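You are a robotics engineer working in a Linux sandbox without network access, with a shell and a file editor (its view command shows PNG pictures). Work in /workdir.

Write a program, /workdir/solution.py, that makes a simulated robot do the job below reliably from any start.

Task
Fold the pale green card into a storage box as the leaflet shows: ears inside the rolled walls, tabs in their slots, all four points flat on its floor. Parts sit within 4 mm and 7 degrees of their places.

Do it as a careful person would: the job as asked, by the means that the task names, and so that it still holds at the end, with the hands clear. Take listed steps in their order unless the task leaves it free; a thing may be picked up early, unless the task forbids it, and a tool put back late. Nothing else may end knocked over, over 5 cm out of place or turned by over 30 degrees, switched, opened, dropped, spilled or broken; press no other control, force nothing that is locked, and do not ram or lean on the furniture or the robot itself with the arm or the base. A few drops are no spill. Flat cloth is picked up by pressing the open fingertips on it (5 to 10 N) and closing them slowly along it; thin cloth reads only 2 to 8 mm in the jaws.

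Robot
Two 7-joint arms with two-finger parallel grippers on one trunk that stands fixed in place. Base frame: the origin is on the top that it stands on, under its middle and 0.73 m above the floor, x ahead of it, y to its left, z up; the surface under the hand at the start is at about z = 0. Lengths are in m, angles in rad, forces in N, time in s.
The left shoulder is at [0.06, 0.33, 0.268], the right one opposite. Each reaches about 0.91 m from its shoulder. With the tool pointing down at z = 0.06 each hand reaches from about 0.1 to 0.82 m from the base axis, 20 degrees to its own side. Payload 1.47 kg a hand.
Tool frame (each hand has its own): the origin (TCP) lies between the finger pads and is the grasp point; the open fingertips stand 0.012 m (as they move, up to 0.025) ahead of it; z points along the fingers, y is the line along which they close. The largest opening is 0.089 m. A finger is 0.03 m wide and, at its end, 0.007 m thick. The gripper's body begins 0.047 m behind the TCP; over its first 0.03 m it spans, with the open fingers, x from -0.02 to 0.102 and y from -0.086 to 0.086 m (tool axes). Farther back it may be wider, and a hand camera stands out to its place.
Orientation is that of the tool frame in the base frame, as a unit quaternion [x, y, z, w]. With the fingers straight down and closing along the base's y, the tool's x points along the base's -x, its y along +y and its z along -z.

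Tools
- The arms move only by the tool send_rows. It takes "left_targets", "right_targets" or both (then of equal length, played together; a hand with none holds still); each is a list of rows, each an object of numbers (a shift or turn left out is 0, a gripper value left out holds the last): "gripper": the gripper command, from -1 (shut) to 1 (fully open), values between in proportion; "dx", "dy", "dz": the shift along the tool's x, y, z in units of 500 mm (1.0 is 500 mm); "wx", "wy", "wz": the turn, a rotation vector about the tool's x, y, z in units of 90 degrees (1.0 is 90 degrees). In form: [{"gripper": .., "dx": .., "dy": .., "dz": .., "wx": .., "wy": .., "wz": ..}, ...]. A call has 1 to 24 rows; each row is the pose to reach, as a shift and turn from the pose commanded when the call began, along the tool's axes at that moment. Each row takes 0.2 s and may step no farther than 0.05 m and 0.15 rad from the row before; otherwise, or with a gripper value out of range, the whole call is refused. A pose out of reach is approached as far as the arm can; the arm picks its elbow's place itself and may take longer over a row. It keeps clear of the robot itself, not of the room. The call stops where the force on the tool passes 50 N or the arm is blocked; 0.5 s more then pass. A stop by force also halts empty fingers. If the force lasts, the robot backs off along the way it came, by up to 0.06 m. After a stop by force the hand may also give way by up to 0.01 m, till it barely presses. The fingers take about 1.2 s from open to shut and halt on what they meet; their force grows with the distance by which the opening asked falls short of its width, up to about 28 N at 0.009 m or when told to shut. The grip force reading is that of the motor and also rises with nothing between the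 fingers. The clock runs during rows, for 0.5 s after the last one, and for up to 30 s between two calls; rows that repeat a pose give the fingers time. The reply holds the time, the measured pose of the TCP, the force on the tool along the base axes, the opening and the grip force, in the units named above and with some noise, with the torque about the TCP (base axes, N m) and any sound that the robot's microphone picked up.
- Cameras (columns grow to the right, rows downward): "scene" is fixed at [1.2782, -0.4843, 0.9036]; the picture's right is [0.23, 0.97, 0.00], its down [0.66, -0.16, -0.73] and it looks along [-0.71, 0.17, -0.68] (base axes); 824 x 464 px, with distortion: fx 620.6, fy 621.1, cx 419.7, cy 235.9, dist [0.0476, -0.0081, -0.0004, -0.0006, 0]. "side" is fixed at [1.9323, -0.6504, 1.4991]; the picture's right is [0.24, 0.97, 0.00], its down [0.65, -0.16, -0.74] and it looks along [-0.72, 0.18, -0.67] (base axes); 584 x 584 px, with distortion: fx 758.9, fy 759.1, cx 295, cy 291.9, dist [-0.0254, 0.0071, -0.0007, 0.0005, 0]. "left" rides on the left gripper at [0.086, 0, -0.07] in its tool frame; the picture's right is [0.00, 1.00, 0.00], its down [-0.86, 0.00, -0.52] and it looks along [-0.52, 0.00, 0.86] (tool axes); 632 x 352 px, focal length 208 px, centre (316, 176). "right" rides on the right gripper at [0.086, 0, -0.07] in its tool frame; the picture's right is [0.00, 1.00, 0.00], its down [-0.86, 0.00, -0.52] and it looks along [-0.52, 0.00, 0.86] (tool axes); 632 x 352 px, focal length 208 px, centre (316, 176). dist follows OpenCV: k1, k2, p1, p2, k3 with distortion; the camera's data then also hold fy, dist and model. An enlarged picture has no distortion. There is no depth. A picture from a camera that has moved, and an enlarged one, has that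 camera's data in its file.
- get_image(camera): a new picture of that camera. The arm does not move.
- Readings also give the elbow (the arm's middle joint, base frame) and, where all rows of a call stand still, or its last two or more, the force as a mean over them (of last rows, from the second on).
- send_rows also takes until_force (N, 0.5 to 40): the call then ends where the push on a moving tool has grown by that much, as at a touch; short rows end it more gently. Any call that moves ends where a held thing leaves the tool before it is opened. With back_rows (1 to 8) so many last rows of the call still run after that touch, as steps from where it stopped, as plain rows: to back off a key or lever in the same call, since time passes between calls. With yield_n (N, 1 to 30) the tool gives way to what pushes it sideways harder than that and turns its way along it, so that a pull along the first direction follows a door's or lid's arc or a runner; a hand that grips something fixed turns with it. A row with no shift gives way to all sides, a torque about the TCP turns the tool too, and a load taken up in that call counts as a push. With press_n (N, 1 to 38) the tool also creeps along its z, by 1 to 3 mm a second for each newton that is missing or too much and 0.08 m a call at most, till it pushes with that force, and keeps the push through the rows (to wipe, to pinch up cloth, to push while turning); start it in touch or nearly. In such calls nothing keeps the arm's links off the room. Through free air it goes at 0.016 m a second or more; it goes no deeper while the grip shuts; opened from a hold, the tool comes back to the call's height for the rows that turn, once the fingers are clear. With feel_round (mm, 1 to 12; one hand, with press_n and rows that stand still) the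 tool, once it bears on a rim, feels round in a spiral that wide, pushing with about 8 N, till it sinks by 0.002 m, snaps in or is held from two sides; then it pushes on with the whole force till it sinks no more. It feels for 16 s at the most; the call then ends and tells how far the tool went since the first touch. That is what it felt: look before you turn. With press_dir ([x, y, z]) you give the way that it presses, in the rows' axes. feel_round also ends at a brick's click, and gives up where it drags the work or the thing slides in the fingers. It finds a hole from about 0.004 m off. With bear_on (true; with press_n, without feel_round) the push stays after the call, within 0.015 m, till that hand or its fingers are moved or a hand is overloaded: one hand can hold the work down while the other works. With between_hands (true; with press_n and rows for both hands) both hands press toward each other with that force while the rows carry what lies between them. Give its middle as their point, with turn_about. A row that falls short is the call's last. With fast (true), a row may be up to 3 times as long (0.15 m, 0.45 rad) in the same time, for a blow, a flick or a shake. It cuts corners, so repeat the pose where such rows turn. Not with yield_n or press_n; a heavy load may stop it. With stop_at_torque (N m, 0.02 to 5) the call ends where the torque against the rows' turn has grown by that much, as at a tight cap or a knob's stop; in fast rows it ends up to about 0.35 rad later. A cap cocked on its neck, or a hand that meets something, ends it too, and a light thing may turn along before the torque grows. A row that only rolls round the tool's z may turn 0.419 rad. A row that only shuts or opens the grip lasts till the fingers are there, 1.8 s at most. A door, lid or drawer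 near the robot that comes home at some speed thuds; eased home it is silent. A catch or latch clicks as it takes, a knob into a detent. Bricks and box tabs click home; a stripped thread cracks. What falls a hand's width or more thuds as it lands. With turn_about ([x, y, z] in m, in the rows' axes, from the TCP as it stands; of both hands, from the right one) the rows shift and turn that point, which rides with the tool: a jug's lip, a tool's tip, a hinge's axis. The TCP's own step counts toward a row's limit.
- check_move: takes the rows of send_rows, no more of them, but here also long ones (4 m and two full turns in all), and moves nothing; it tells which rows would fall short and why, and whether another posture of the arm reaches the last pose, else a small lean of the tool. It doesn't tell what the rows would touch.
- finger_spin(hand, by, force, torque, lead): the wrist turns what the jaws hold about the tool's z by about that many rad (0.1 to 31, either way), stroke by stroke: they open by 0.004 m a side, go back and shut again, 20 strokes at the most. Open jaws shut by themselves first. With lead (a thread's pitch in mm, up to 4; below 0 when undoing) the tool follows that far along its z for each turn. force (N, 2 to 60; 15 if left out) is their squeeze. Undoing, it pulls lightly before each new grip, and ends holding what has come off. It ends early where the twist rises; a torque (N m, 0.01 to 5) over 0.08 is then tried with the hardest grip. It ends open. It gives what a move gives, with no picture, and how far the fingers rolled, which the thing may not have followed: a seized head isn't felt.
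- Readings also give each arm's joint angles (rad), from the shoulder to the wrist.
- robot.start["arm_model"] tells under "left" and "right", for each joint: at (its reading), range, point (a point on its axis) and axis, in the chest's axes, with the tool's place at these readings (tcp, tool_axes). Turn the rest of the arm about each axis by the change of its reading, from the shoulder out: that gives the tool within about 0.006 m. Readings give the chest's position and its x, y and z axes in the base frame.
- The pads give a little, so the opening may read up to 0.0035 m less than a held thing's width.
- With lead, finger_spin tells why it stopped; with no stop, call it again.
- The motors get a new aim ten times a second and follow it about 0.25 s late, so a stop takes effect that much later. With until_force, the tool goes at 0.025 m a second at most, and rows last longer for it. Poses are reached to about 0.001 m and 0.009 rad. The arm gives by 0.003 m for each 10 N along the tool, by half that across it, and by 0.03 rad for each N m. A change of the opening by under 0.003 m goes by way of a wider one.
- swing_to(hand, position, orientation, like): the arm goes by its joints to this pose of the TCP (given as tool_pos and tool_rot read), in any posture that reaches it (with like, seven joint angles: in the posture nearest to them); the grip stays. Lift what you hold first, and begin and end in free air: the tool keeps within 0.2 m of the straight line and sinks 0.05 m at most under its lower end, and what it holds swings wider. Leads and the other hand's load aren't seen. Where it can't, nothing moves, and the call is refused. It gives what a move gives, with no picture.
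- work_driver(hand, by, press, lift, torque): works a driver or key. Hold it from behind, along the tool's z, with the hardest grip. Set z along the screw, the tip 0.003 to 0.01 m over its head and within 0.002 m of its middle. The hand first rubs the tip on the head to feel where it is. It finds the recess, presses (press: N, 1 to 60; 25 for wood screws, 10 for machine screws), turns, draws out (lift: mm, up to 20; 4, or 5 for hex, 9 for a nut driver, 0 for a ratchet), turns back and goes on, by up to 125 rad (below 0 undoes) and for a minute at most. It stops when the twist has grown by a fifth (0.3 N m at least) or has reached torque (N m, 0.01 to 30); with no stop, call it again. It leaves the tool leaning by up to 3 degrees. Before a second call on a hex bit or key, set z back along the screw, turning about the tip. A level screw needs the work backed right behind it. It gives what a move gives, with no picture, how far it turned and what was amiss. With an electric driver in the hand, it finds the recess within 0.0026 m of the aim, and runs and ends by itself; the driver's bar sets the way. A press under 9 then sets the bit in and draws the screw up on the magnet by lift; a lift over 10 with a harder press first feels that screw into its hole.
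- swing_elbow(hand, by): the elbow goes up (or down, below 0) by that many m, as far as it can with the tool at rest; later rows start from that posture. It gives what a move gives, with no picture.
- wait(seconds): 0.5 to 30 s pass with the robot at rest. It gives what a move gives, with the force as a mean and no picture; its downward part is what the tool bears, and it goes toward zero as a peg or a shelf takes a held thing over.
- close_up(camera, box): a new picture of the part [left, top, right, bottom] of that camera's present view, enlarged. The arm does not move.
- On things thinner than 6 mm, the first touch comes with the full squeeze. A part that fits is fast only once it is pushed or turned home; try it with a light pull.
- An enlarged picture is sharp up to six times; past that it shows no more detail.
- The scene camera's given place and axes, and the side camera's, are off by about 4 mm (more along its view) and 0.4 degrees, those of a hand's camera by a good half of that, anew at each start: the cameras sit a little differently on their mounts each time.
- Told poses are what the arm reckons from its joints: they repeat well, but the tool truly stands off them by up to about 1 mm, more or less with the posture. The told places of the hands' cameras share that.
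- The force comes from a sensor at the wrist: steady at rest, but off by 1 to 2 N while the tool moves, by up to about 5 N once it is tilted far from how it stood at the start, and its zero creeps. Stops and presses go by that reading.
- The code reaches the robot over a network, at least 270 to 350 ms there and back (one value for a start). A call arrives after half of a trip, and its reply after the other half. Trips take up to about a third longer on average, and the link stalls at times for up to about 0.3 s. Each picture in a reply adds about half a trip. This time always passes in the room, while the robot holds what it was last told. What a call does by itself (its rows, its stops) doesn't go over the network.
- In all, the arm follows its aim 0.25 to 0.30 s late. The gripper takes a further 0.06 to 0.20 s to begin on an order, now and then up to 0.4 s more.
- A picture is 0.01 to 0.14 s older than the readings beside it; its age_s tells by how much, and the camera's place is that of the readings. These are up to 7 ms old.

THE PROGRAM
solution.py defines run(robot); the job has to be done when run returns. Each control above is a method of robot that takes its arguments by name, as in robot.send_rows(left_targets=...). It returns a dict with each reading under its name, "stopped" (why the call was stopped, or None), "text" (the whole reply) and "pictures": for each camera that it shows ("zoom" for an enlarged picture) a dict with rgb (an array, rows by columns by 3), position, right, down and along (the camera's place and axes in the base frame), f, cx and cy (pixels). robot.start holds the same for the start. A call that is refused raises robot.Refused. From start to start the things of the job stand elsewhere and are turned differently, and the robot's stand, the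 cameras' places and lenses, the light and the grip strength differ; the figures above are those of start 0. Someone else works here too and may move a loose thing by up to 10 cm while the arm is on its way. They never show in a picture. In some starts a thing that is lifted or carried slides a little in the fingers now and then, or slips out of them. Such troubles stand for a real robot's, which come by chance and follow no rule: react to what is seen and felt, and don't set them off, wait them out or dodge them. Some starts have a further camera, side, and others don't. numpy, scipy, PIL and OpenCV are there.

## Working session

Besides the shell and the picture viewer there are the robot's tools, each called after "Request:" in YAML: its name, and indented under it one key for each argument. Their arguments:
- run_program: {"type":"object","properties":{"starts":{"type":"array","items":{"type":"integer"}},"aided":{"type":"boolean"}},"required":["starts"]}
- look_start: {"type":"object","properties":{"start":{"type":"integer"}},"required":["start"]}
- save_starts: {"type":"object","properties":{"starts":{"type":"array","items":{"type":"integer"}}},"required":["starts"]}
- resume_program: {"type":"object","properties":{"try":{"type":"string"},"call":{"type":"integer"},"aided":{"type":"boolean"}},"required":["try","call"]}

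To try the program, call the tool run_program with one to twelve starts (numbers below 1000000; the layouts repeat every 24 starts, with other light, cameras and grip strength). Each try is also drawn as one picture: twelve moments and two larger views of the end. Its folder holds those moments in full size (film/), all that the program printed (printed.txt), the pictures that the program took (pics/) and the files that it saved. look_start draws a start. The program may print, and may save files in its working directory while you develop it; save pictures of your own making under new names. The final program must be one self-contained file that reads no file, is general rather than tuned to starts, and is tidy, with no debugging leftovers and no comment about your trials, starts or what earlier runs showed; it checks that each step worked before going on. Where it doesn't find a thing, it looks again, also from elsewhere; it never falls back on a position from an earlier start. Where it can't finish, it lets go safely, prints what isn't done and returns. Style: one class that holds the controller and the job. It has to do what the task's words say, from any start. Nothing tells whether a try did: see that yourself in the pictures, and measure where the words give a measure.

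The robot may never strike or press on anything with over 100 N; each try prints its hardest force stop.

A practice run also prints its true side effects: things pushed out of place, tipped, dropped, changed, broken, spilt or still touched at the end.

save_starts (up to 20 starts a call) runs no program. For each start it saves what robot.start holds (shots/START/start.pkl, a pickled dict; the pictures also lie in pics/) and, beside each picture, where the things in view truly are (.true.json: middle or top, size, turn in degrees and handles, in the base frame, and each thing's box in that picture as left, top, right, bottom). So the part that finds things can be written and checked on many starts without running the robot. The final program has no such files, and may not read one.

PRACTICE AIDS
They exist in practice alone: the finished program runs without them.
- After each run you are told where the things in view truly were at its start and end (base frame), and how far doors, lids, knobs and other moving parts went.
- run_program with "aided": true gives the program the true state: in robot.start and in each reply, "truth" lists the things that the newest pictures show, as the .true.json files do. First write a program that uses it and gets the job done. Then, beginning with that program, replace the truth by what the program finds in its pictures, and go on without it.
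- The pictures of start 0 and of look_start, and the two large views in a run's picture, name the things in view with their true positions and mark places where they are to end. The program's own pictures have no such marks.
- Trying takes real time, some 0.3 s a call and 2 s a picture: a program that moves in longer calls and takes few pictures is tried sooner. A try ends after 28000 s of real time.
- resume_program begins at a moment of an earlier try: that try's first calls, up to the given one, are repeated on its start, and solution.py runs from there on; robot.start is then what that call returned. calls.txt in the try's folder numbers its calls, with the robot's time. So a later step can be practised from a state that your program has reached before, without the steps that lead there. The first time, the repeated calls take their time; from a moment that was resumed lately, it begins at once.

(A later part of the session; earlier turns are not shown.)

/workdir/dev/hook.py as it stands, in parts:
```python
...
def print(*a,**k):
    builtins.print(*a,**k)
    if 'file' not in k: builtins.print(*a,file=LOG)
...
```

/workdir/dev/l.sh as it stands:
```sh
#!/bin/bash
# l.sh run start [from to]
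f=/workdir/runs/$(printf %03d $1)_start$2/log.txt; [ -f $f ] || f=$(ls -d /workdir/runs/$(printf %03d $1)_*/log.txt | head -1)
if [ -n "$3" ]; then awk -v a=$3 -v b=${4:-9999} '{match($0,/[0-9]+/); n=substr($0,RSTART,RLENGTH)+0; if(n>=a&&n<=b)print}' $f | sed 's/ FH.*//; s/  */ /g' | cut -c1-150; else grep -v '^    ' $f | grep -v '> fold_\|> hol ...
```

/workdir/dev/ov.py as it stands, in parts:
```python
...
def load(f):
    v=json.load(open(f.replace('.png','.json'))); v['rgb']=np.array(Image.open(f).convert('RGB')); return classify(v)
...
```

```bash
cd /workdir && cat dev/hook.py; dev/l.sh 61 34 62 92; echo ....; dev/l.sh 61 34 143 182
```

```text
# ---------------- dev hook ----------------
import pickle, traceback
np.set_printoptions(precision=1, suppress=True, linewidth=170)
LOC={'floor':(0,0),'left wall':(80,0),'right wall':(-80,0),'left rim':(107.5,0),'right rim':(-107.5,0),'back wall':(0,-80),'front wall':(0,80),'back rim':(0,-107.5),'front rim':(0,107.5),'left inner wall':(133.5,0),'right inner wall':(-133.5,0),'back inner wall':(0,-133.5),'front inner wall':(0,133.5)}
PIV={'left wall':(55,0),'right wall':(-55,0),'back wall':(0,-55),'front wall':(0,55)}
KEEP=('grips','home','aim','grip','shoulder','worker','holder','card','ready','board','station','mount','folds','holding','clicks','flap')
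class Dev(BoxFolder):
    def __init__(s,robot,state=None):
        s.n=0; s.seen={}; s.states={}; s.verbose=False; s.snapping=False; s.depth=0
        if state:
            s.robot=robot; s.readings=dict(state['readings']); s.readings.update(robot.start); s.n=state['n']
            for k,v in state.items():
                if k not in('readings','n'): setattr(s,k,v)
        else: super().__init__(robot)
    def call(s,control,**kw):
        s.n+=1
        rep=super().call(control,**kw)
        tr=rep.get('truth')
        if tr:
            if isinstance(tr,dict): tr=tr.get('things',tr)
            s.seen={t['name'].replace('pale green storage box','').strip() or 'floor':t for t in tr}
        ex=[l for l in rep['text'].split('\n') if l and not l.startswith(('time_s','left_','right_','chest','left joints allow','right joints allow')) and 'cx and cy' not in l]
        ex=[l for l in ex if l!='taken' and 'by as much as was asked' not in l and not('until_force' in kw and 'stopped' in l.lower())]
        ex=[l for l in ex if 'hardest press' not in l]
        if ex and control in('send_rows','swing_elbow'): s.log(f'  <{s.n}>',' | '.join(ex)[:260])
        return rep
    def move(s,hand,poses,step=40.0,gripping=False,**o):
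        r=super().move(hand,poses,step,gripping,**o)
        if s.holder and s.station is not None:
            K=s.frame_now(); p,R=s.pose(hand); A=np.array([heading(K[2]),heading(K[2]+90),UP])
            s.log(f'    [{s.n}] {hand[0]} tip',to_frame(K,p+R[:,2]*finger_reach(s.opening(hand))),'err',A@(p-s.aim[hand][0]),'F',A@s.force(hand),'o',round(s.opening(hand),1),'FH',A@s.force(s.holder),'q',np.array(s.readings[hand+'_joint angles'])[[2,4,5,6]])
        if s.snapping and hand==s.worker and (len(poses)>4 or step==6): s.snap()
        s.save(); return r
    def bear_down(s,hand,force,rows=4):
        h=super().bear_down(hand,force,rows)
        s.log('seat' if force>8 else 'depth',round(h,1),round(s.force(hand)[2]))
        if force>8: s.snap()
        return h
    def log(s,*a):
        if s.verbose: builtins.print(*a)
        print(*a,file=LOG)
    def frame_now(s):
        return flap_frame(s.card,min(range(4),key=lambda f:abs(wrap(s.card[2]+90*f-s.station[2]))))
    def save(s):
        st={k:getattr(s,k) for k in KEEP+EXTRA if hasattr(s,k)}; st['n']=s.n
        st['readings']={k:v for k,v in s.readings.items() if k not in('pictures','truth','text')}
        s.states[s.n]=pickle.dumps(st)
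    def true_card(s):
        T=s.seen; A=[];B=[]
        for k,t in T.items():
            side=k.split()[0]
            if k in PIV and 'pivot' in t: A.append(PIV[k]); B.append(t['pivot'])
            flat=abs(T.get(side+' wall',{'now':9}).get('now',9))<1.5 and abs(t.get('now',0))<1.5
            if k in LOC and (k=='floor' or flat): A.append(LOC[k]); B.append(t['centre'])
        if len(A)<2: return None
        A=np.array([complex(*a) for a in A]); B=np.array([complex(*a[:2]) for a in B])*1e3
        r=np.sum((B-B.mean())*np.conj(A-A.mean())); r/=abs(r); c=B.mean()-r*A.mean()
        return np.array([c.real,c.imag,np.degrees(np.angle(r))])
    def angles(s):
        out=[]
        for side in ('left','right','back','front'):
            a=[s.seen.get(f'{side} {p}',{}).get('now') for p in ('wall','rim','inner wall','point')+(('near ear','far ear') if side in('left','right') else ())]
            if any(v and abs(v)>1 for v in a): out.append(side[0]+':'+','.join('?' if v is None else str(round(v)) for v in a))
        return ' '.join(out)+(f" tilt {s.seen['floor'].get('tilt')}" if s.seen.get('floor',{}).get('tilt') else '')
    def report(s,tag):
        T=s.true_card(); e=''
        if T is not None and s.card is not None:
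            e=s.card-T; e[2]=wrap(2*e[2])/2
        b=np.r_[to_frame(s.board,to_base(s.card,(0,0,0)))[:2],wrap(s.card[2]-s.board[2])] if s.board is not None else ''
        s.log(f"[{s.n} t{s.readings['time_s']:.0f}] {tag} card {b} err {e} {s.angles()}"); s.save()
    def snap(s,tag='',x=40,z=25,half=90):
        c=s.__dict__.setdefault('_scene',None) or s.call('get_image',camera='scene')['pictures']['scene']; s._scene=c
        P=to_base(s.frame_now(),(x,0,z)); u,w=project(c,P); a=c['f']*half/np.linalg.norm(P-1000*np.array(c['position'])); H,W=c['rgb'].shape[:2]; b=a*W/H
        s.call('close_up',camera='scene',box=[int(max(0,u-b)),int(max(0,w-a)),int(min(W,u+b)),int(min(H,w+a))]); s.log(f'    [{s.n}] snap {tag}',s.angles()); s.save()
EXTRA=()
import io,builtins
LOG=io.StringIO()
def print(*a,**k):
    builtins.print(*a,**k)
    if 'file' not in k: builtins.print(*a,file=LOG)
_fit=fit
def fit(views,card,folds,mount,calibrate=False):
    r=_fit(views,card,folds,mount,calibrate); Q.append(round(float(r[2]),2)); return r
Q=[]
SNAP=('crease_flap','roll_flap')
def traced(name):
    f=getattr(BoxFolder,name)
    def g(s,*a,**k):
        if name not in('look','catch_edge'): s.log(f"[{s.n}] > {name}",[x for x in a if not callable(x)])
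        s.save(); Q.clear()
        if name in SNAP: s.snapping=True
        try: r=f(s,*a,**k)
        except RuntimeError as e: print(f'[{s.n}] !! {name}: {e}'); raise
        finally:
            if name in SNAP: s.snapping=False
        if name in('look','calibrate','fold_ears'): s.report(f'{name} q{Q} {s.folds[:,0]}'+(f' half {s.folds[s.flap,:4]}' if 0<s.folds[s.flap,0]<48 else '')+(f' mount {s.mount}' if name=='calibrate' else '')+(f' ears {s.folds[a[0],4:]}' if name=='fold_ears' else ''))
        if name=='catch_edge': s.log(f'[{s.n}]   edge',np.array(r))
        if name=='hold': K=s.frame_now(); s.log('  FH',np.array([heading(K[2]),heading(K[2]+90),UP])@s.force(s.holder),'q',np.array(s.readings[s.holder+'_joint angles']))
        return r
    setattr(Dev,name,g)
for _n in ('look','calibrate','hold','drag','carry','catch_edge','fold_ear','fold_ears','pinch_point','regrip_point','crease_flap','roll_flap','fold_flap'):
    if hasattr(BoxFolder,_n): traced(_n)
def run(robot):
    s=Dev(robot,STATE and pickle.loads(STATE))
    try: main(s)
    except Exception as e:
        print(traceback.format_exc()[-500:] if not isinstance(e,RuntimeError) else 'GAVE UP')
        try: s.snap('fail')
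        except Exception: pass
    finally: print('END',s.n,s.angles(),s.folds[:,0]); pickle.dump(s.states,open('states.pkl','wb')); open('log.txt','w').write(LOG.getvalue())
 [62] l tip [225. 3.2 59.7] err [ 0. -0.3 -0.3] F [-0.1 -0.3 -0.2] o 0.0
 [63] l tip [224.7 3.8 5.8] err [-0.3 0.2 -0.2] F [-0.2 -0.5 0.5] o 0.0
 [64] l tip [225. 3.4 0.5] err [0. 0. 0.] F [ 0. -0.2 0.1] o 0.0
 [65] l tip [220.7 3.6 0.3] err [-0.3 0. 0. ] F [-0.1 -0.2 0.3] o 0.0
 [66] l tip [218.9 3.9 0.4] err [0.6 0.3 0.1] F [ 0.1 -0.4 -0.2] o 0.0
 [67] l tip [218.2 3.9 0.4] err [0.7 0.3 0.1] F [ 1.5 -0.5 1.6] o 0.0
 [68] l tip [217.8 4.2 0.5] err [1.1 0.6 0.2] F [ 2.5 -0.7 0.3] o 0.0
[68] edge [202.6 0.5]
 [69] l tip [195.2 3.9 39.8] err [2.4 0.4 3.3] F [3.9 2. 5.9] o 0.0
 [70] l tip [221.8 3.7 24.7] err [ 0.2 0.1 -0.8] F [-0.2 -0.4 0. ] o 0.0
 [71] l tip [221.6 3.2 46.3] err [-0.1 -0.4 -0.3] F [ 0.1 -0.5 0.3] o 0.0
 [72] l tip [179.1 0.3 49.6] err [ 0.1 0.2 -0.5] F [-0.1 -0.1 0.4] o 60.4
 [73] l tip [178.9 0.1 50.1] err [-0. 0.2 -0. ] F [ 0. -0.3 0. ] o 60.4
 [74] l tip [175.6 -0.1 6. ] err [-0.4 -0.1 -0.1] F [-0.4 -0.2 0. ] o 60.4
 [75] l tip [128.3 -0.1 13.8] err [-0.2 0.1 0.7] F [0.5 0. 0.4] o 60.8
 [76] l tip [157. -0.6 13.7] err [-0. -0.5 0.8] F [ 1.8 -0.5 0.6] o 2.0
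[76] > crease_flap [0]
 [77] l tip [157.6 -0.5 9.7] err [ 0.6 -0.4 0.8] F [ 1.6 -0.4 0.6] o 2.0
 [78] l tip [157.5 -0.6 7.9] err [ 0.5 -0.5 0.6] F [0.1 0. 0.5] o 2.0
 [79] l tip [157.5 -0.6 7.5] err [ 0.5 -0.6 1.8] F [-0.6 0.7 4.8] o 2.0
 [80] l tip [140.2 -0.1 49.9] err [ 0.4 -0. 0.7] F [ 1.7 -1.2 1. ] o 2.0
 [82] snap l:4,29,16,41,82,84
 [83] l tip [138. 0.1 48. ] err [3.2 0.1 3. ] F [4.3 1. 4.5] o 2.0
 [84] l tip [137.2 -0.4 48.3] err [ 5.4 -0.3 5.3] F [7.3 2.3 8.2] o 2.0
 [85] l tip [135.5 -0.8 48.7] err [ 6.3 -0.7 7.5] F [ 9.2 1.1 11.6] o 2.0
 [86] l tip [134.6 -1.1 48.9] err [ 6.9 -1. 8. ] F [ 9.3 1. 12.4] o 2.0
 [87] l tip [133.5 -1.5 49.3] err [ 7. -1.4 8.5] F [ 9.1 1.3 13.2] o 2.0
 [88] l tip [96.8 -0.9 55.5] err [-0.1 -0.8 1.9] F [ 0. -2.2 4. ] o 2.0
 [89] snap l:0,22,83,-14,82,84
 [90] l tip [96.7 0.3 98.2] err [-0.3 0.4 0.2] F [-0. 0.2 -0.1] o 14.0
[90] !! crease_flap: SLIP c
[90] !! fold_flap: SLIP c
 <91> left hand out of reach, approached as far as the arm can: row 1
 [92] l tip [ 97.4 0.5 156.5] err [0.5 0.5 0.6] F [-0.3 -0. 0.5] o 14.0
....
[143 t324] look q[0.9] [1. 0. 0. 0.] half [ 1. 6. 12. 57.] card [ 2.5 -77.2 -135.5] err [ 1.2 -0.5 -0.1] l:0,?,?,?,82,84
[143] > pinch_point [0]
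 [144] l tip [224.7 3.4 59.8] err [-0.2 -0. -0.2] F [ 0.2 -0.2 0. ] o 0.0
 [145] l tip [224.6 3.5 60.1] err [-0.5 0.1 0.1] F [-0.1 0.1 -0.1] o 0.0
 [146] l tip [225.3 3.2 5.8] err [ 0.2 -0.3 -0.2] F [ 0.2 -0.1 0. ] o 0.0
 [147] l tip [225.3 2.7 0.6] err [0. 0. 0.] F [-0.2 0.2 0.3] o 0.0
 [148] l tip [220.9 3.4 0.3] err [-0.1 -0.1 -0.1] F [-0.1 -0.1 0.1] o 0.0
 [149] l tip [218.6 2.6 0.5] err [ 0.3 -0.9 0.1] F [ 0.4 -0.1 0.3] o 0.0
 [150] l tip [218.2 2.7 0.4] err [ 0.7 -0.8 0. ] F [ 1.5 -0.4 1.8] o 0.0
 [151] l tip [216.4 3.3 0.4] err [-0.2 -0.2 0. ] F [0.1 0.3 0.5] o 0.0
 [152] l tip [216.2 3.2 0.4] err [ 0.4 -0.3 0. ] F [ 1.7 -0.4 2. ] o 0.0
 [153] l tip [214.7 3.4 0.2] err [-0.3 -0.2 -0.2] F [0.1 0.2 0.8] o 0.0
 [154] l tip [214.7 2.9 0.2] err [ 0.4 -0.6 -0.2] F [ 1.7 -0.3 2.2] o 0.0
 [155] l tip [213.1 3.3 0.3] err [-0.3 -0.2 -0.1] F [-0.1 -0. 0.5] o 0.0
 [156] l tip [213.1 3.1 0.3] err [ 0.4 -0.4 -0.1] F [ 1.3 -0.2 2. ] o 0.0
[156] edge [202. 0.6]
 [157] l tip [192.1 3.1 35.7] err [ 0.1 -0.4 -0.9] F [ 0.1 -0.1 0.1] o 0.0
 [158] l tip [221.6 3.5 25.5] err [ 0.6 -0. -0.1] F [-0.3 0.2 0.2] o 0.0
 [159] l tip [220.3 3.6 46. ] err [-0.7 0.1 -0.6] F [ 0.1 0.4 -0.1] o 0.0
 [160] l tip [178.8 -0.1 48.9] err [-0.3 -0.1 -1. ] F [ 0.1 -0.4 0.4] o 59.6
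 [161] l tip [178.9 -0.4 50.3] err [-0. -0.4 0.4] F [-0.1 -0.1 0.4] o 59.6
 [162] l tip [176. -0.4 6.3] err [ 0.1 -0.5 0.4] F [ 0. -0.2 0.9] o 59.6
 [163] l tip [128.5 -0.6 13.6] err [ 0. -0.6 0.7] F [ 0.1 -0.2 0.2] o 59.6
 [164] l tip [154.6 -0.1 23.9] err [-2.2 -0.1 -0.9] F [-3.9 0.2 0.2] o 3.2
[164] > crease_flap [0]
 [165] l tip [155.2 -0.3 20.2] err [-1.7 -0.3 -0.6] F [-3.2 0.1 0.3] o 3.2
 [166] l tip [155.6 -0.2 18.9] err [-1.3 -0.2 -0.2] F [-3.3 0.5 0.3] o 3.2
 [167] l tip [156. -0.3 17.6] err [-0.9 -0.3 0.2] F [-2.8 0. 0.6] o 3.2
 [168] l tip [156.5 -0.2 16.2] err [-0.4 -0.2 0.4] F [-2.6 0.2 0.7] o 3.2
 [169] l tip [157.6 -0.3 14. ] err [ 0.6 -0.3 -0.4] F [-0.6 -0.8 0.4] o 2.0
 [170] l tip [157.5 -0.2 13.1] err [ 0.5 -0.2 0.3] F [-0. 0.1 0.3] o 2.0
 [171] l tip [157.8 -0.1 11.2] err [ 0.8 -0.1 0.1] F [0.2 0. 0.3] o 2.0
 [172] l tip [157.7 -0.3 10. ] err [ 0.6 -0.3 0.6] F [ 3.1 -0.4 0.1] o 2.0
 [173] l tip [158. -0.2 8.5] err [ 0.9 -0.2 0.8] F [ 3. -0. 0.4] o 2.0
 [174] l tip [157.8 -0.2 6.6] err [ 0.7 -0.2 0.6] F [3.2 0.1 0.3] o 2.0
 [175] l tip [157.5 -0.2 5. ] err [ 0.4 -0.2 0.7] F [ 3.2 -0.1 0.9] o 2.0
 [176] l tip [157.7 -0.4 3.7] err [ 0.7 -0.4 0.8] F [ 3.2 -0.2 1.1] o 2.0
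 [177] l tip [157.8 -0.6 2.7] err [ 0.8 -0.6 1.2] F [ 3.4 -0. 1.1] o 2.0
 [178] l tip [157.8 -0.5 2. ] err [ 0.8 -0.5 1.8] F [2.8 0.6 2.5] o 2.0
 [179] l tip [157.8 -0.5 2. ] err [ 0.8 -0.5 2.6] F [2.4 1.4 3.8] o 2.0
[179] !! crease_flap: the fingers leave the tab no room to swing
[179] !! fold_flap: the fingers leave the tab no room to swing
 <180> left hand out of reach, approached as far as the arm can: row 1
 [181] l tip [156.9 0.2 4.5] err [-0.1 0.2 0. ] F [-0.3 -0.3 0.4] o 45.2
 [182] l tip [157.6 0.2 157.8] err [0.6 0.2 0.2] F [0.3 0.1 0.2] o 44.8
```

```bash
cd /workdir && python dev/walls.py 61 2>&1 | head -60; dev/l.sh 61 118 | grep -n "depth\|!!"
```

```text
== 26 {'layout': 2}
   END 23  [0. 0. 0. 0.]
== 28 {'layout': 4}
     <d 7.4 4> 29,15 
    [99] !! crease_flap: SLIP a
     <d 1.6 4> 
    [148] !! crease_flap: the fingers leave the tab no room to swing
   l  <d 5.0 5> 31,14 22,83 22,58 |R 31,82 71,100 K h 94,85 <seat 3.6 19> 96,85 <seat 3.1 25> 96,84 95,84
     <d 7.0 5> 28,15 
    [338] !! crease_flap: SLIP b
   r  <d 19.6 5> 28,20 17,87 16,63 |R 28,87 50,123 h K 93,89 <seat 3.2 17> 93,88 <seat 3.1 26> 95,85 93,86
     <d 7.9 4> 28,15 28,75 
    [454] !! crease_flap: SLIP c
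   f  <d 12.5 4> 16,32 22,82 18,62 |R 29,86 43,129 K 82,99 <seat 4.8 18> 82,99 <seat 2.8 21> 89,92 91,90 90,90
     <d 6.9 5> 28,16 27,77 
    [579] !! crease_flap: SLIP d
   b  <d 19.9 5> 15,32 19,60 |R 29,87 48,128 K 94,87 <seat 3.8 27> 94,86 <seat 1.5 35> 96,85 92,87
   END 645 l:89,90,89,?,89,89 r:89,91,88,?,?,89 b:89,92,87,? f:89,89,90,? [88. 88. 88. 88.]
== 34 {'layout': 10}
     <d 7.5 5> 29,16 22,83 
    [90] !! crease_flap: SLIP c
     <d 2.4 4> 
    [125] !! crease_flap: the fingers leave the tab no room to swing
     <d 2.0 4> 
    [179] !! crease_flap: the fingers leave the tab no room to swing
     <d 2.1 8> 
    [232] !! crease_flap: the fingers leave the tab no room to swing
     <d 2.3 6> 
    [286] !! crease_flap: the fingers leave the tab no room to swing
     <d 1.8 5> 
    [341] !! crease_flap: the fingers leave the tab no room to swing
     <d 1.9 5> 
    [396] !! crease_flap: the fingers leave the tab no room to swing
     <d 2.0 5> 
    [449] !! crease_flap: the fingers leave the tab no room to swing
   END 456 l:0,8,5,49,81,84 [1. 0. 0. 0.]
== 37 {'layout': 13}
     
    [62] !! drag: the left arm fell short of its aim (stopped in row 14 (left hand): the force on the tool passed its limit at 50 N (the readings are from after the stop); th
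   l  <d 11.5 6> 32,17 22,83 21,58 |R 31,84 70,102 73,104 <seat 5.8 17> 72,104 <seat 5.6 18> 73,104 <seat 5.6 19> 74,104 K h <seat 4.0 18> 98,84 <seat 3.7 26> 98,81 97,82
   r  <d 11.0 5> 28,16 25,79 22,57 17,42 |R 34,82 72,98 72,104 <seat 5.6 18> 72,104 <seat 5.6 19> 73,104 <seat 5.5 17> 74,104 K h <seat 3.6 17> 96,86 <seat 3.4 24> 97,82 96,83
   f  <d 10.2 4> 28,16 29,75 25,55 |R 36,79 57,115 K 85,96 <seat 4.0 18> 94,86 <seat 2.4 23> 95,86 94,86
   b  <d 10.8 4> 26,16 25,79 23,58 |R 33,82 54,121 K h 95,86 <seat 3.5 20> 95,86 <seat 1.5 31> 96,84 93,86
   END 508 l:89,91,88,?,89,? r:89,93,86,?,89,89 b:89,93,86,? f:89,93,86,? [88. 88. 88. 88.]
== 40 {'layout': 16}
   END 24  [0. 0. 0. 0.]
== 47 {'layout': 23}
   l  <d 7.6 5> 29,18 16,88 19,62 |R 27,88 52,121 72,110 <seat 4.9 18> 72,111 <seat 5.3 19> 73,110 <seat 5.7 17> 74,110 <seat 5.7 21> 74,109 <seat 5.0 19> 72,111 <seat 4.1 29> 74,105 K 93,86
   r  <d 11.7 7> 31,15 24,82 22,58 |R 34,82 72,99 73,104 <seat 5.5 19> 74,104 <seat 5.4 20> 74,103 K h <seat 3.7 16> 97,84 <seat 3.6 27> 99,81 97,82
   f  <d 7.8 6> 20,15 27,74 24,57 |R 33,81 49,122 81,100 K <seat 4.6 17> 81,100 <seat 3.4 22> 84,96 86,95 84,95
   b  <d 7.9 6> 24,16 26,77 23,57 |R 33,84 47,127 K 82,99 <seat 4.5 16> 87,94 <seat 4.0 22> 90,90 91,90 88,91
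   END 467 l:88,86,93,?,89,89 r:88,94,86,?,?,89 b:89,88,91,? f:89,83,96,? [88. 88. 88. 88.]
== 51 {'layout': 3}
   l  <d 9.0 5> 26,16 19,84 21,60 |R 30,84 69,104 K 85,97 <seat 3.7 18> 96,86 <seat 3.6 22> 96,85 96,84
   r  <d 11.3 5> 30,14 23,79 24,56 20,42 |R 38,80 74,95 K h 96,86 <seat 3.8 18> 96,85 <seat 3.2 23> 98,83 96,84
   f  <d 7.1 5> 18,15 27,73 24,55 |R 33,81 47,126 K 82,98 <seat 3.5 16> 95,86 <seat 2.9 23> 96,85 94,86
   b  <d 10.3 5> 22,15 29,73 28,53 |R 41,75 67,107 K 84,97 <seat 3.8 16> 92,89 <seat 3.9 21> 93,88 94,87 92,87
   END 503 l:88,92,87,?,89,89 r:88,93,86,?,?,89 b:89,92,87,? f:89,90,89,? [88. 88. 88. 88.]
== 53 {'layout': 5}
   l  <d 10.3 5> 30,17 21,84 21,59 |R 31,82 68,102 73,105 K h <seat 3.7 17> 97,85 <seat 3.7 21> 97,84 97,82
17:depth 6.1 4
33:depth 5.8 4
47:depth 3.7 4
48:[361] !! crease_flap: the fingers leave the tab no room to swing
49:[361] !! fold_flap: the fingers leave the tab no room to swing
58:depth 8.6 4
72:depth 2.9 5
73:[501] !! crease_flap: the fingers leave the tab no room to swing
74:[501] !! fold_flap: the fingers leave the tab no room to swing
83:depth 9.1 4
```

```bash
cd /workdir && ls runs | tail -40 | tr '\n' ' '; ls runs/059_start118; cat dev/walls.py; for r in 55 56 57 58 61; do python dev/walls.py $r 2>&1 | grep -A0 "END" | cut -c1-100; done
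```

```text
058_start36 058_start37 058_start38 058_start43 058_start47 058_start51 058_start53 058_start54 059_start100 059_start102 059_start104 059_start105 059_start111 059_start112 059_start113 059_start116 059_start117 059_start118 059_start96 059_start97 060_start24 060_start25 060_start26 060_start27 060_start28 060_start29 060_start33 060_start34 061_start105 061_start118 061_start26 061_start28 061_start34 061_start37 061_start40 061_start47 061_start51 061_start53 061_start54 061_start97 calls.txt
film
film.png
pics
printed.txt
solution.py
"""walls.py run [starts]: one line per wall"""
import sys,re,glob
run='%03d'%int(sys.argv[1])
for d in sorted(glob.glob(f'/workdir/runs/{run}_start*'),key=lambda d:int(d.split('start')[1])):
    st=d.split('start')[1]
    if sys.argv[2:] and st not in sys.argv[2:]: continue
    try: L=open(d+'/log.txt').read().split('\n')
    except Exception: print(st,'no log'); continue
    print('==',st,L[0][:60] if L[0].startswith('{') else '')
    last={}; out=''; phase=None; done=set()
    for l in L:
        if '> crease_flap' in l: out=''; phase='c'; cur=None
        if '> roll_flap' in l: out+=' |R'; phase='r'
        if l.startswith(('depth','seat','ramp')): out+=' <'+re.sub(r'\s+',' ',l.replace('depth','d').replace('ramp','').replace('True','T').replace('False','F'))+'>'
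        if 'click' in l and 'heard' in l: out+=' K'
        if 'held thing' in l: out+=' h'
        if '!!' in l and 'fold_flap' not in l: print('   ',out,'\n   ',l[:170]); out=''
        if 'snap' in l and phase:
            for s,a in re.findall(r'([lrbf]):([-0-9?,]+)',l):
                if s not in done:
                    a=a.split(',')[:4]
                    if a[0] not in '?' and a[1]!='?' and (abs(int(a[1]))>3): cur=s; t=','.join(a[1:3]); out+=' '+t if not out.endswith(t) else ''
        if ' look ' in l and phase=='r':
            print('  ',cur,out); out=''; phase=None
            m=re.search(r'\] \[([^\]]*)\]',l)
            if m and len([x for x in m.group(1).split() if float(x)==88])>len(done): done.add(cur)
    print('  ',[l for l in L if l.startswith('END')][0][:150])
   END 484 l:89,90,89,?,89,89 r:89,92,87,?,?,89 b:89,93,86,? f:89,93,86,? [88. 88. 88. 88.]
--
   END 454 l:89,92,87,?,89,? r:89,94,86,?,89,89 b:89,91,88,? f:89,92,87,? [88. 88. 88. 88.]
--
   END 507 l:89,91,88,?,89,89 r:89,94,86,?,?,89 b:89,92,87,? f:89,91,88,? [88. 88. 88. 88.]
--
   END 435 l:89,92,87,?,89,? r:89,92,87,?,89,89 b:89,93,86,? f:89,91,88,? [88. 88. 88. 88.]
--
   END 462 l:89,92,88,?,89,? r:89,92,87,?,89,89 b:89,93,86,? f:89,92,88,? [88. 88. 88. 88.]
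--
   END 483 l:89,92,87,?,89,89 r:89,93,86,?,?,89 b:89,93,86,? f:89,91,88,? [88. 88. 88. 88.]
--
   END 300 l:90,88,91,-88,82,84 r:90,94,85,-90,81,84 [88.  0. 88.  0.]
--
   END 463 l:89,92,87,?,89,89 r:89,93,86,?,?,89 b:89,92,87,? f:89,92,87,? [88. 88. 88. 88.]
--
   END 241 l:53,50,60,-57,81,84 [58.  0.  0.  0.]
--
   END 460 l:89,90,89,?,89,? r:89,90,89,?,89,89 b:89,93,86,? f:89,94,85,? [88. 88. 88. 88.]
--
   END 479 l:89,92,88,?,89,89 r:89,92,87,?,89,? b:89,92,87,? f:89,93,86,? [88. 88. 88. 88.]
--
   END 467 l:89,90,89,?,89,89 r:89,91,88,?,?,89 b:89,93,86,? f:89,94,85,? [88. 88. 88. 88.]
   END 408 l:?,92,87,-89,90,? r:89,93,86,-88,?,90 b:90,92,87,-89 f:?,?,1,30 [88. 88. 88.  0.]
   END 7  [0. 0. 0. 0.]
   END 507 l:89,90,89,?,89,? r:89,93,86,?,89,89 b:89,93,86,? f:89,93,86,? [88. 88. 88. 88.]
--
   END 230 l:61,-29,-62,56,81,84 r:57,?,?,?,?,1 tilt 64 [89.  0.  0.  0.]
--
   END 413 l:89,89,90,?,?,89 r:89,93,86,?,89,89 b:89,94,85,? f:89,94,85,? [88. 88. 88. 88.]
--
   END 204 l:74,-11,-56,29,82,84 r:43,?,?,?,?,0 b:-1,0,0,? tilt 54 [89.  0.  0.  0.]
--
   END 574 l:89,93,87,?,89,89 r:89,92,87,?,?,89 b:89,92,87,? f:89,92,88,? [88. 88. 88. 88.]
--
   END 441 l:89,90,89,?,89,? r:89,93,86,?,89,89 b:89,93,87,? f:89,92,87,? [88. 88. 88. 88.]
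--
   END 645 l:89,92,88,?,89,89 r:89,93,86,?,?,89 b:89,93,86,? f:89,92,88,? [88. 88. 88. 88.]
--
   END 529 l:89,88,91,?,?,89 r:89,92,87,?,89,89 b:89,93,87,? f:89,92,87,? [88. 88. 88. 88.]
--
   END 31  [0. 0. 0. 0.]
--
   END 540 l:89,92,87,?,89,89 r:89,92,87,?,?,89 b:89,92,87,? f:89,91,88,? [88. 88. 88. 88.]
--
   END 524 l:89,92,87,?,89,89 r:90,92,87,?,?,89 b:89,93,86,? f:89,92,87,? [88. 88. 88. 88.]
--
   END 116  [0. 0. 0. 0.]
   END 23  [0. 0. 0. 0.]
--
   END 645 l:89,90,89,?,89,89 r:89,91,88,?,?,89 b:89,92,87,? f:89,89,90,? [88. 88. 88. 88.]
--
   END 456 l:0,8,5,49,81,84 [1. 0. 0. 0.]
--
   END 508 l:89,91,88,?,89,? r:89,93,86,?,89,89 b:89,93,86,? f:89,93,86,? [88. 88. 88. 88.]
--
   END 24  [0. 0. 0. 0.]
--
   END 467 l:88,86,93,?,89,89 r:88,94,86,?,?,89 b:89,88,91,? f:89,83,96,? [88. 88. 88. 88.]
--
   END 503 l:88,92,87,?,89,89 r:88,93,86,?,?,89 b:89,92,87,? f:89,90,89,? [88. 88. 88. 88.]
--
   END 463 l:89,92,87,?,89,89 r:89,92,87,?,?,89 b:89,93,86,? f:89,92,87,? [88. 88. 88. 88.]
--
   END 35  [0. 0. 0. 0.]
--
   END 451 l:89,95,84,?,89,? r:89,95,84,?,89,89 b:89,92,87,? f:89,90,89,? [88. 88. 88. 88.]
--
   END 708 l:89,89,90,?,89,? r:89,93,86,?,89,89 b:89,90,89,? f:89,90,89,? [88. 88. 88. 88.]
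--
   END 592 l:89,92,87,?,89,89 r:89,92,87,?,89,? b:89,92,87,? f:89,93,86,? [88. 88. 88. 88.]
```

```bash
cd /workdir && grep -n "> roll_flap\|> crease_flap\|> pinch" runs/061_start47/log.txt; python dev/walls.py 61 97 118 105; grep -n "look q" runs/061_start47/log.txt | cut -c1-220
```

```text
88:[86] > pinch_point [0]
107:[103] > crease_flap [0]
126:[122] > roll_flap [0]
251:[236] > pinch_point [2]
268:[251] > crease_flap [2]
285:[267] > roll_flap [2]
347:[320] > pinch_point [1]
365:[336] > crease_flap [1]
386:[356] > roll_flap [1]
439:[403] > pinch_point [3]
457:[419] > crease_flap [3]
478:[439] > roll_flap [3]
== 97 {'layout': 1}
   l  <d 8.7 6> 28,15 22,82 21,58 |R 31,83 63,109 K 90,91 <seat 3.6 18> 96,86 <seat 3.5 25> 96,84 95,84
   r  <d 6.0 5> 25,15 22,80 20,59 16,43 |R 32,82 66,106 71,107 K h <seat 3.6 19> 95,86 <seat 3.1 25> 97,83 96,84
   f  <d 5.4 5> 18,15 27,72 23,56 |R 33,83 47,126 K 84,96 <seat 3.5 18> 94,86 <seat 3.1 23> 95,86 93,86
   b  <d 6.3 5> 20,15 27,75 32,51 |R 47,70 81,86 73,104 <seat 5.3 20> 73,104 h <seat 5.2 20> 73,104 h K <seat 3.9 18> 91,89 <seat 3.3 28> 94,87 94,86 92,87
   END 451 l:89,95,84,?,89,? r:89,95,84,?,89,89 b:89,92,87,? f:89,90,89,? [88. 88. 88. 88.]
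== 105 {'layout': 9}
     <d 3.6 4> 
    [83] !! crease_flap: the fingers leave the tab no room to swing
   l  <d 10.1 7> 27,16 23,81 21,57 |R 31,83 61,111 K 85,96 <seat 3.2 16> 96,86 <seat 2.6 24> 96,84 95,84
     
    [272] !! fold_ears: an ear does not stand upright
     
    [327] !! fold_ears: an ear does not stand upright
     
    [403] !! pinch_point: the card is not between the fingers
   r  <d 5.3 4> 30,15 21,83 23,59 19,44 |R 35,82 74,96 74,105 <seat 5.0 18> 74,105 K h <seat 3.4 18> 96,86 <seat 2.6 23> 98,82 97,83
   f  <d 5.9 5> 24,15 29,73 26,57 |R 35,80 56,118 K 82,99 <seat 4.5 16> 83,98 <seat 2.8 19> 92,89 90,89
     <d 2.9 5> 
    [621] !! crease_flap: the fingers leave the tab no room to swing
   b  <d 10.6 6> 20,16 20,82 20,62 |R 28,88 50,127 K 92,89 <seat 3.6 19> 92,88 <seat 2.8 30> 94,87 95,86 90,89
   END 708 l:89,89,90,?,89,? r:89,93,86,?,89,89 b:89,90,89,? f:89,90,89,? [88. 88. 88. 88.]
== 118 {'layout': 22}
   r  <d 6.1 4> 27,16 22,82 22,57 |R 32,84 70,102 K 90,91 h <seat 4.0 17> 96,85 <seat 3.9 20> 96,85 96,84
   l  <d 5.8 4> 30,15 22,82 22,59 18,44 |R 18,44 35,82 73,98 K h 89,92 <seat 3.8 17> 96,86 <seat 3.7 22> 96,86 94,85
     <d 3.7 4> 
    [361] !! crease_flap: the fingers leave the tab no room to swing
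   b  <d 8.6 4> 22,15 29,72 26,54 |R 38,78 60,113 K 82,98 <seat 3.9 17> 95,85 <seat 3.8 22> 96,85 94,85
     <d 2.9 5> 
    [501] !! crease_flap: the fingers leave the tab no room to swing
   f  <d 9.1 4> 24,16 26,76 24,56 |R 34,82 49,125 K 81,99 <seat 4.4 17> 86,95 <seat 3.6 20> 94,86 93,86
   END 592 l:89,92,87,?,89,89 r:89,92,87,?,89,? b:89,92,87,? f:89,93,86,? [88. 88. 88. 88.]
24:[28 t68] look q[0.96] [0. 0. 0. 0.] card [  53.2 -141.3 -134.7] err [-2.7 -0.1  0.1] 
35:[38 t94] look q[0.97] [0. 0. 0. 0.] card [ 103.6  -91.4 -135. ] err [-2.8  0.5  0.1] 
41:[45 t106] look q[0.05, 0.97, 0.99] [0. 0. 0. 0.] card [ 103.9  -90.5 -135. ] err [-2.4 -0.3  0.2] 
51:[53 t124] look q[0.92] [0. 0. 0. 0.] card [ 103.7  -90.3 -135. ] err [-2.2 -0.4  0.2] 
125:[122 t275] look q[0.87] [48.  0.  0.  0.] card [ 103.1  -85.2 -137.6] err [-0.7 -1.5  0.1] l:45,?,47,?,84,79
173:[162 t342] look q[0.96] [88.  0.  0.  0.] card [ 103.1  -85.3 -137.9] err [-1.1 -1.7  0.1] l:89,93,87,-88,84,79
185:[175 t377] look q[0.95] [88.  0.  0.  0.] card [  20.5 -147.8   29. ] err [-1.4 -0.3  0.1] l:88,88,92,-86,84,79
196:[185 t397] look q[0.96] [88.  0.  0.  0.] card [ 34.4 -98.1  44.9] err [-1.6 -0.3  0.1] l:89,84,95,-87,84,79
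205:[193 t413] look q[0.88] [88.  0.  0.  0.] card [ 34.5 -98.1  45. ] err [-1.6 -0.4 -0. ] l:90,84,95,-89,84,79
284:[267 t583] look q[0.81] [88.  0. 48.  0.] card [ 34.7 -95.6  41.3] err [-2.8  0.3  0.1] l:92,87,92,-91,83,79 r:58,?,44,-52,?,88
324:[301 t641] look q[0.97] [88.  0. 88.  0.] card [ 33.7 -95.5  41.1] err [-2.   0.5  0.1] l:92,87,92,-91,83,79 r:87,97,82,-86,82,88
336:[312 t669] look q[0.99] [88.  0. 88.  0.] card [  34.3 -100.4  135. ] err [-2.7 -0.2  0.1] l:92,86,93,-90,83,79 r:86,97,82,-86,82,88
345:[320 t684] look q[0.97] [88.  0. 88.  0.] card [  34.3 -100.2  135.1] err [-2.6  0.1  0.3] l:92,86,93,-90,83,79 r:87,97,82,-86,82,88
385:[356 t759] look q[0.95] [88. 48. 88.  0.] card [ 34.1 -97.5 135.4] err [-2.6 -0.9  0.2] l:87,86,93,-85,83,? r:87,97,82,-86,83,88 f:44,?,?,?
416:[383 t807] look q[0.99] [88. 88. 88.  0.] card [ 33.8 -97.3 135.6] err [-2.4 -1.3  0.2] l:87,86,93,?,83,89 r:87,97,82,-86,89,88 f:89,84,95,-87
428:[395 t842] look q[1.0] [88. 88. 88.  0.] card [ 37.3 -98.6 -44.7] err [-1.7  0.8 -0. ] l:88,86,93,-85,83,89 r:89,96,85,?,89,88 f:89,84,95,-87
437:[403 t857] look q[0.89] [88. 88. 88.  0.] card [ 37.2 -99.3 -44.7] err [-2.   0.8 -0. ] l:88,86,93,-86,83,91 r:89,94,85,-88,90,? f:90,83,96,-88
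477:[439 t931] look q[0.84] [88. 88. 88. 48.] card [ 36.2 -99.7 -45.1] err [-1.8  1.8  0.4] l:88,86,93,-86,84,91 r:88,94,85,-87,90,? f:90,83,96,-88
508:[466 t980] look q[1.0] [88. 88. 88. 88.] card [ 37.8 -98.6 -45.1] err [-2.1 -0.4 -0.1] l:88,86,93,?,89,89 r:88,94,86,?,?,89 b:89,88,91,? f:89,83,96,?
```

```bash
cd /workdir && dev/l.sh 61 47 356 383; echo; dev/l.sh 61 47 162 175;  python - <<'E'
import json,glob
f=sorted(glob.glob('shots/0/pics/*scene*.true.json'))[0]
d=json.load(open(f)); d=d.get('things',d) if isinstance(d,dict) else d
for t in d[:9]: print(t)
E
```

```text
[356 t759] look q[0.95] [88. 48. 88. 0.] card [ 34.1 -97.5 135.4] err [-2.6 -0.9 0.2] l:87,86,93,-85,83,? r:87,97,82,-86,83,88 f:44,?,?,?
[356] > roll_flap [1]
 [357] l tip [192.1 0.6 129.4] err [ 0.1 0.6 -0.6] F [-1. -0.5 0.7] o 88.0
 [358] snap l:?,86,93,-85,83,? r:87,97,82,-86,83,88 f:?,?,39,-52 tilt 1
 [359] l tip [191.1 -0.3 129.6] err [-0.9 -0.4 -0.4] F [-1. -0.4 0.7] o 88.0
 [360] l tip [114.7 -0.5 78.8] err [-0.3 -0.5 0.8] F [-0.6 -0.8 1.4] o 88.0
 [361] l tip [58.1 -0.3 37.4] err [-0.4 -0.3 0.4] F [-0.7 -0.7 1.7] o 88.0
 [362] snap l:87,86,93,-85,?,90 r:87,97,82,-86,90,88 f:90,33,81,-52
 [363] l tip [46.8 -1. 4.2] err [ 0.6 -0.9 3.1] F [1. 0.9 8.4] o 24.0
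 [364] snap l:87,86,93,-85,?,90 r:87,97,82,-86,90,88 f:90,49,122,-79
 [365] l tip [53.7 -1.3 4.7] err [ 0.9 -1.2 4.8] F [-1. 4. 16.] o 8.1
 [366] snap l:87,86,93,-85,?,89 r:87,97,82,-86,89,88 f:90,81,100,-88
 <367> heard: click
 [367] l tip [53.6 -1.3 4.7] err [ 0.7 -1.2 2.3] F [ 2.4 -0.9 6. ] o 8.1
 [368] l tip [53.7 -1.3 4.6] err [ 0.9 -1.2 5.2] F [-1.4 3.9 16.7] o 8.1
 [369] snap l:87,86,93,-85,?,90 r:87,97,82,-86,90,88 f:90,81,100,-88
 [370] l tip [53.8 -1.1 5.5] err [ 1. -1. 6.2] F [-0.7 -0.4 1.4] o 11.1
 [371] l tip [51.9 -1. 3.4] err [-0.7 -1. 7.1] F [-6.8 5.3 21.7] o 12.4
 [372] snap l:87,86,93,-85,?,89 r:87,97,82,-86,89,88 f:89,84,96,-89
 [373] l tip [51.9 -1.1 3.3] err [-0.7 -1.1 7. ] F [-6.7 5. 21.3] o 12.4
 [374] snap l:87,86,93,-85,?,89 r:87,97,82,-86,89,88 f:89,86,95,-89
 [375] l tip [ 57.2 0.2 100.5] err [-0.3 0.3 0.5] F [-1.2 -0.5 0.8] o 45.1
 [376] snap l:?,86,?,?,83,89 r:87,97,82,-86,89,88 f:89,84,95,-87 tilt 1
 [377] l tip [ 57.4 0.4 157.6] err [-0.1 0.5 0. ] F [-0.7 -0.6 0.7] o 45.1
 [378] r tip [-27.5 52. 86.2] err [ -4. -2. -13.5] F [-0.1 0.6 -0.7] o 0.0
 [379] r tip [-429.1 131.6 189.1] err [-0.7 -0.5 -0.9] F [-0. 0.2 -0.3] o 0.0
 [380] r tip [-427.6 131.9 190.2] err [ 0.8 -0. 0.2] F [ 0.1 0.3 -0.3] o 0.0
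 [381] l tip [ -0.2 -0.1 191.5] err [-0.2 -0.1 0.5] F [-0.9 -0.6 0.7] o 0.0
 [382] l tip [ -0.2 -0.1 191.4] err [-0.2 -0.1 0.4] F [-0.8 -0.9 0.8] o 0.0
[383 t807] look q[0.99] [88. 88. 88. 0.] card [ 33.8 -97.3 135.6] err [-2.4 -1.3 0.2] l:87,86,93,?,83,89 r:87,97,82,-86,89,88 f:89,84,95,-87
[383] > fold_flap [3]
[383] > carry [array([347.3, 451.1, 179. ])]

[162 t342] look q[0.96] [88. 0. 0. 0.] card [ 103.1 -85.3 -137.9] err [-1.1 -1.7 0.1] l:89,93,87,-88,84,79
[162] > fold_flap [2]
[162] > carry [array([347.3, 451.1, 269. ])]
 [163] l tip [53.2 0.2 78.2] err [ 0.8 0.1 -0.5] F [-0.4 -0. 0.3] o 40.0
 [164] l tip [52.8 -0.9 79.2] err [ 0.3 -0.7 0.5] F [-0.4 0.1 0.2] o 40.0
 [165] l tip [52.9 -0.6 28.9] err [ 0.5 -0.4 0.2] F [-0.6 -0.3 0.3] o 40.0
 [166] l tip [52.8 -0.7 28.2] err [ 0.4 -0.5 0.3] F [-0.5 0.1 0.1] o 6.5
 [169] l tip [-51.7 -0.9 29.3] err [ 0.6 -0.7 1.4] F [-0.2 -0.3 2. ] o 6.5
 [170] l tip [-52.5 -0.5 78.3] err [-0.2 -0.4 0.3] F [-0.1 -0.3 0.1] o 30.5
 [171] l tip [-52.8 -0.2 156.9] err [-0.5 0. 0.6] F [-0.3 -0.5 0.6] o 30.5
 [173] l tip [ -0.5 0.3 191.7] err [-0.5 0.5 0.7] F [-0.4 -0.4 0.1] o 0.0
 [174] l tip [ 0.3 -0.6 190.4] err [ 0.2 -0.7 -0.6] F [-0.3 -0.4 0.3] o 0.0
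[175 t377] look q[0.95] [88. 0. 0. 0.] card [ 20.5 -147.8 29. ] err [-1.4 -0.3 0.1] l:88,88,92,-86,84,79
[175] > carry [array([347.3, 451.1, 269. ])]
{'name': 'pale green storage box', 'centre': [0.513, -0.325, 0.01], 'size': [0.11, 0.11, 0.002], 'yaw': -179.0, 'tilt': 0, 'foot_top_z': [0.009, 0.011], 'box': [371, 268, 441, 323]}
{'name': 'storage box leaflet', 'centre': [0.342, -0.506, 0.142], 'size': [0.42, 0.193, 0.265], 'yaw': 136.0, 'tilt': 0, 'foot_top_z': [0.009, 0.274], 'box': [166, 89, 395, 339]}
{'name': 'pale green storage box right point', 'centre': [0.339, -0.33, 0.01], 'handles': [[0.319, -0.331, 0.01]], 'moves': 'turns', 'axis': [-0.03, 1.0, 0.0], 'pivot': [0.356, -0.33, 0.01], 'now': -0.0, 'shut_open': [-90.0, 0.0], 'box': [365, 224, 407, 242]}
{'name': 'pale green storage box front point', 'centre': [0.509, -0.152, 0.01], 'handles': [[0.508, -0.131, 0.01]], 'moves': 'turns', 'axis': [1.0, 0.03, 0.0], 'pivot': [0.509, -0.168, 0.01], 'now': -0.0, 'shut_open': [-90.0, 0.0], 'box': [476, 262, 506, 296]}
{'name': 'pale green storage box right inner wall', 'centre': [0.379, -0.329, 0.01], 'moves': 'turns', 'axis': [-0.03, 1.0, 0.0], 'pivot': [0.403, -0.328, 0.01], 'now': -0.0, 'shut_open': [90.0, 0.0], 'box': [365, 234, 416, 259]}
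{'name': 'pale green storage box front inner wall', 'centre': [0.51, -0.192, 0.01], 'moves': 'turns', 'axis': [1.0, 0.03, 0.0], 'pivot': [0.51, -0.216, 0.01], 'now': -0.0, 'shut_open': [90.0, 0.0], 'box': [453, 262, 492, 302]}
{'name': 'pale green storage box right rim', 'centre': [0.406, -0.328, 0.01], 'moves': 'turns', 'axis': [-0.03, 1.0, 0.0], 'pivot': [0.408, -0.328, 0.01], 'now': -0.0, 'shut_open': [90.0, 0.0], 'box': [367, 250, 416, 260]}
{'name': 'pale green storage box right far ear', 'centre': [0.436, -0.399, 0.01], 'handles': [[0.44, -0.412, 0.01]], 'moves': 'turns', 'axis': [-1.0, -0.03, 0.0], 'pivot': [0.434, -0.38, 0.01], 'now': -0.0, 'shut_open': [90.0, 0.0], 'box': [348, 261, 372, 282]}
{'name': 'pale green storage box front rim', 'centre': [0.51, -0.218, 0.01], 'moves': 'turns', 'axis': [1.0, 0.03, 0.0], 'pivot': [0.51, -0.221, 0.01], 'now': -0.0, 'shut_open': [90.0, 0.0], 'box': [451, 265, 468, 302]}
```

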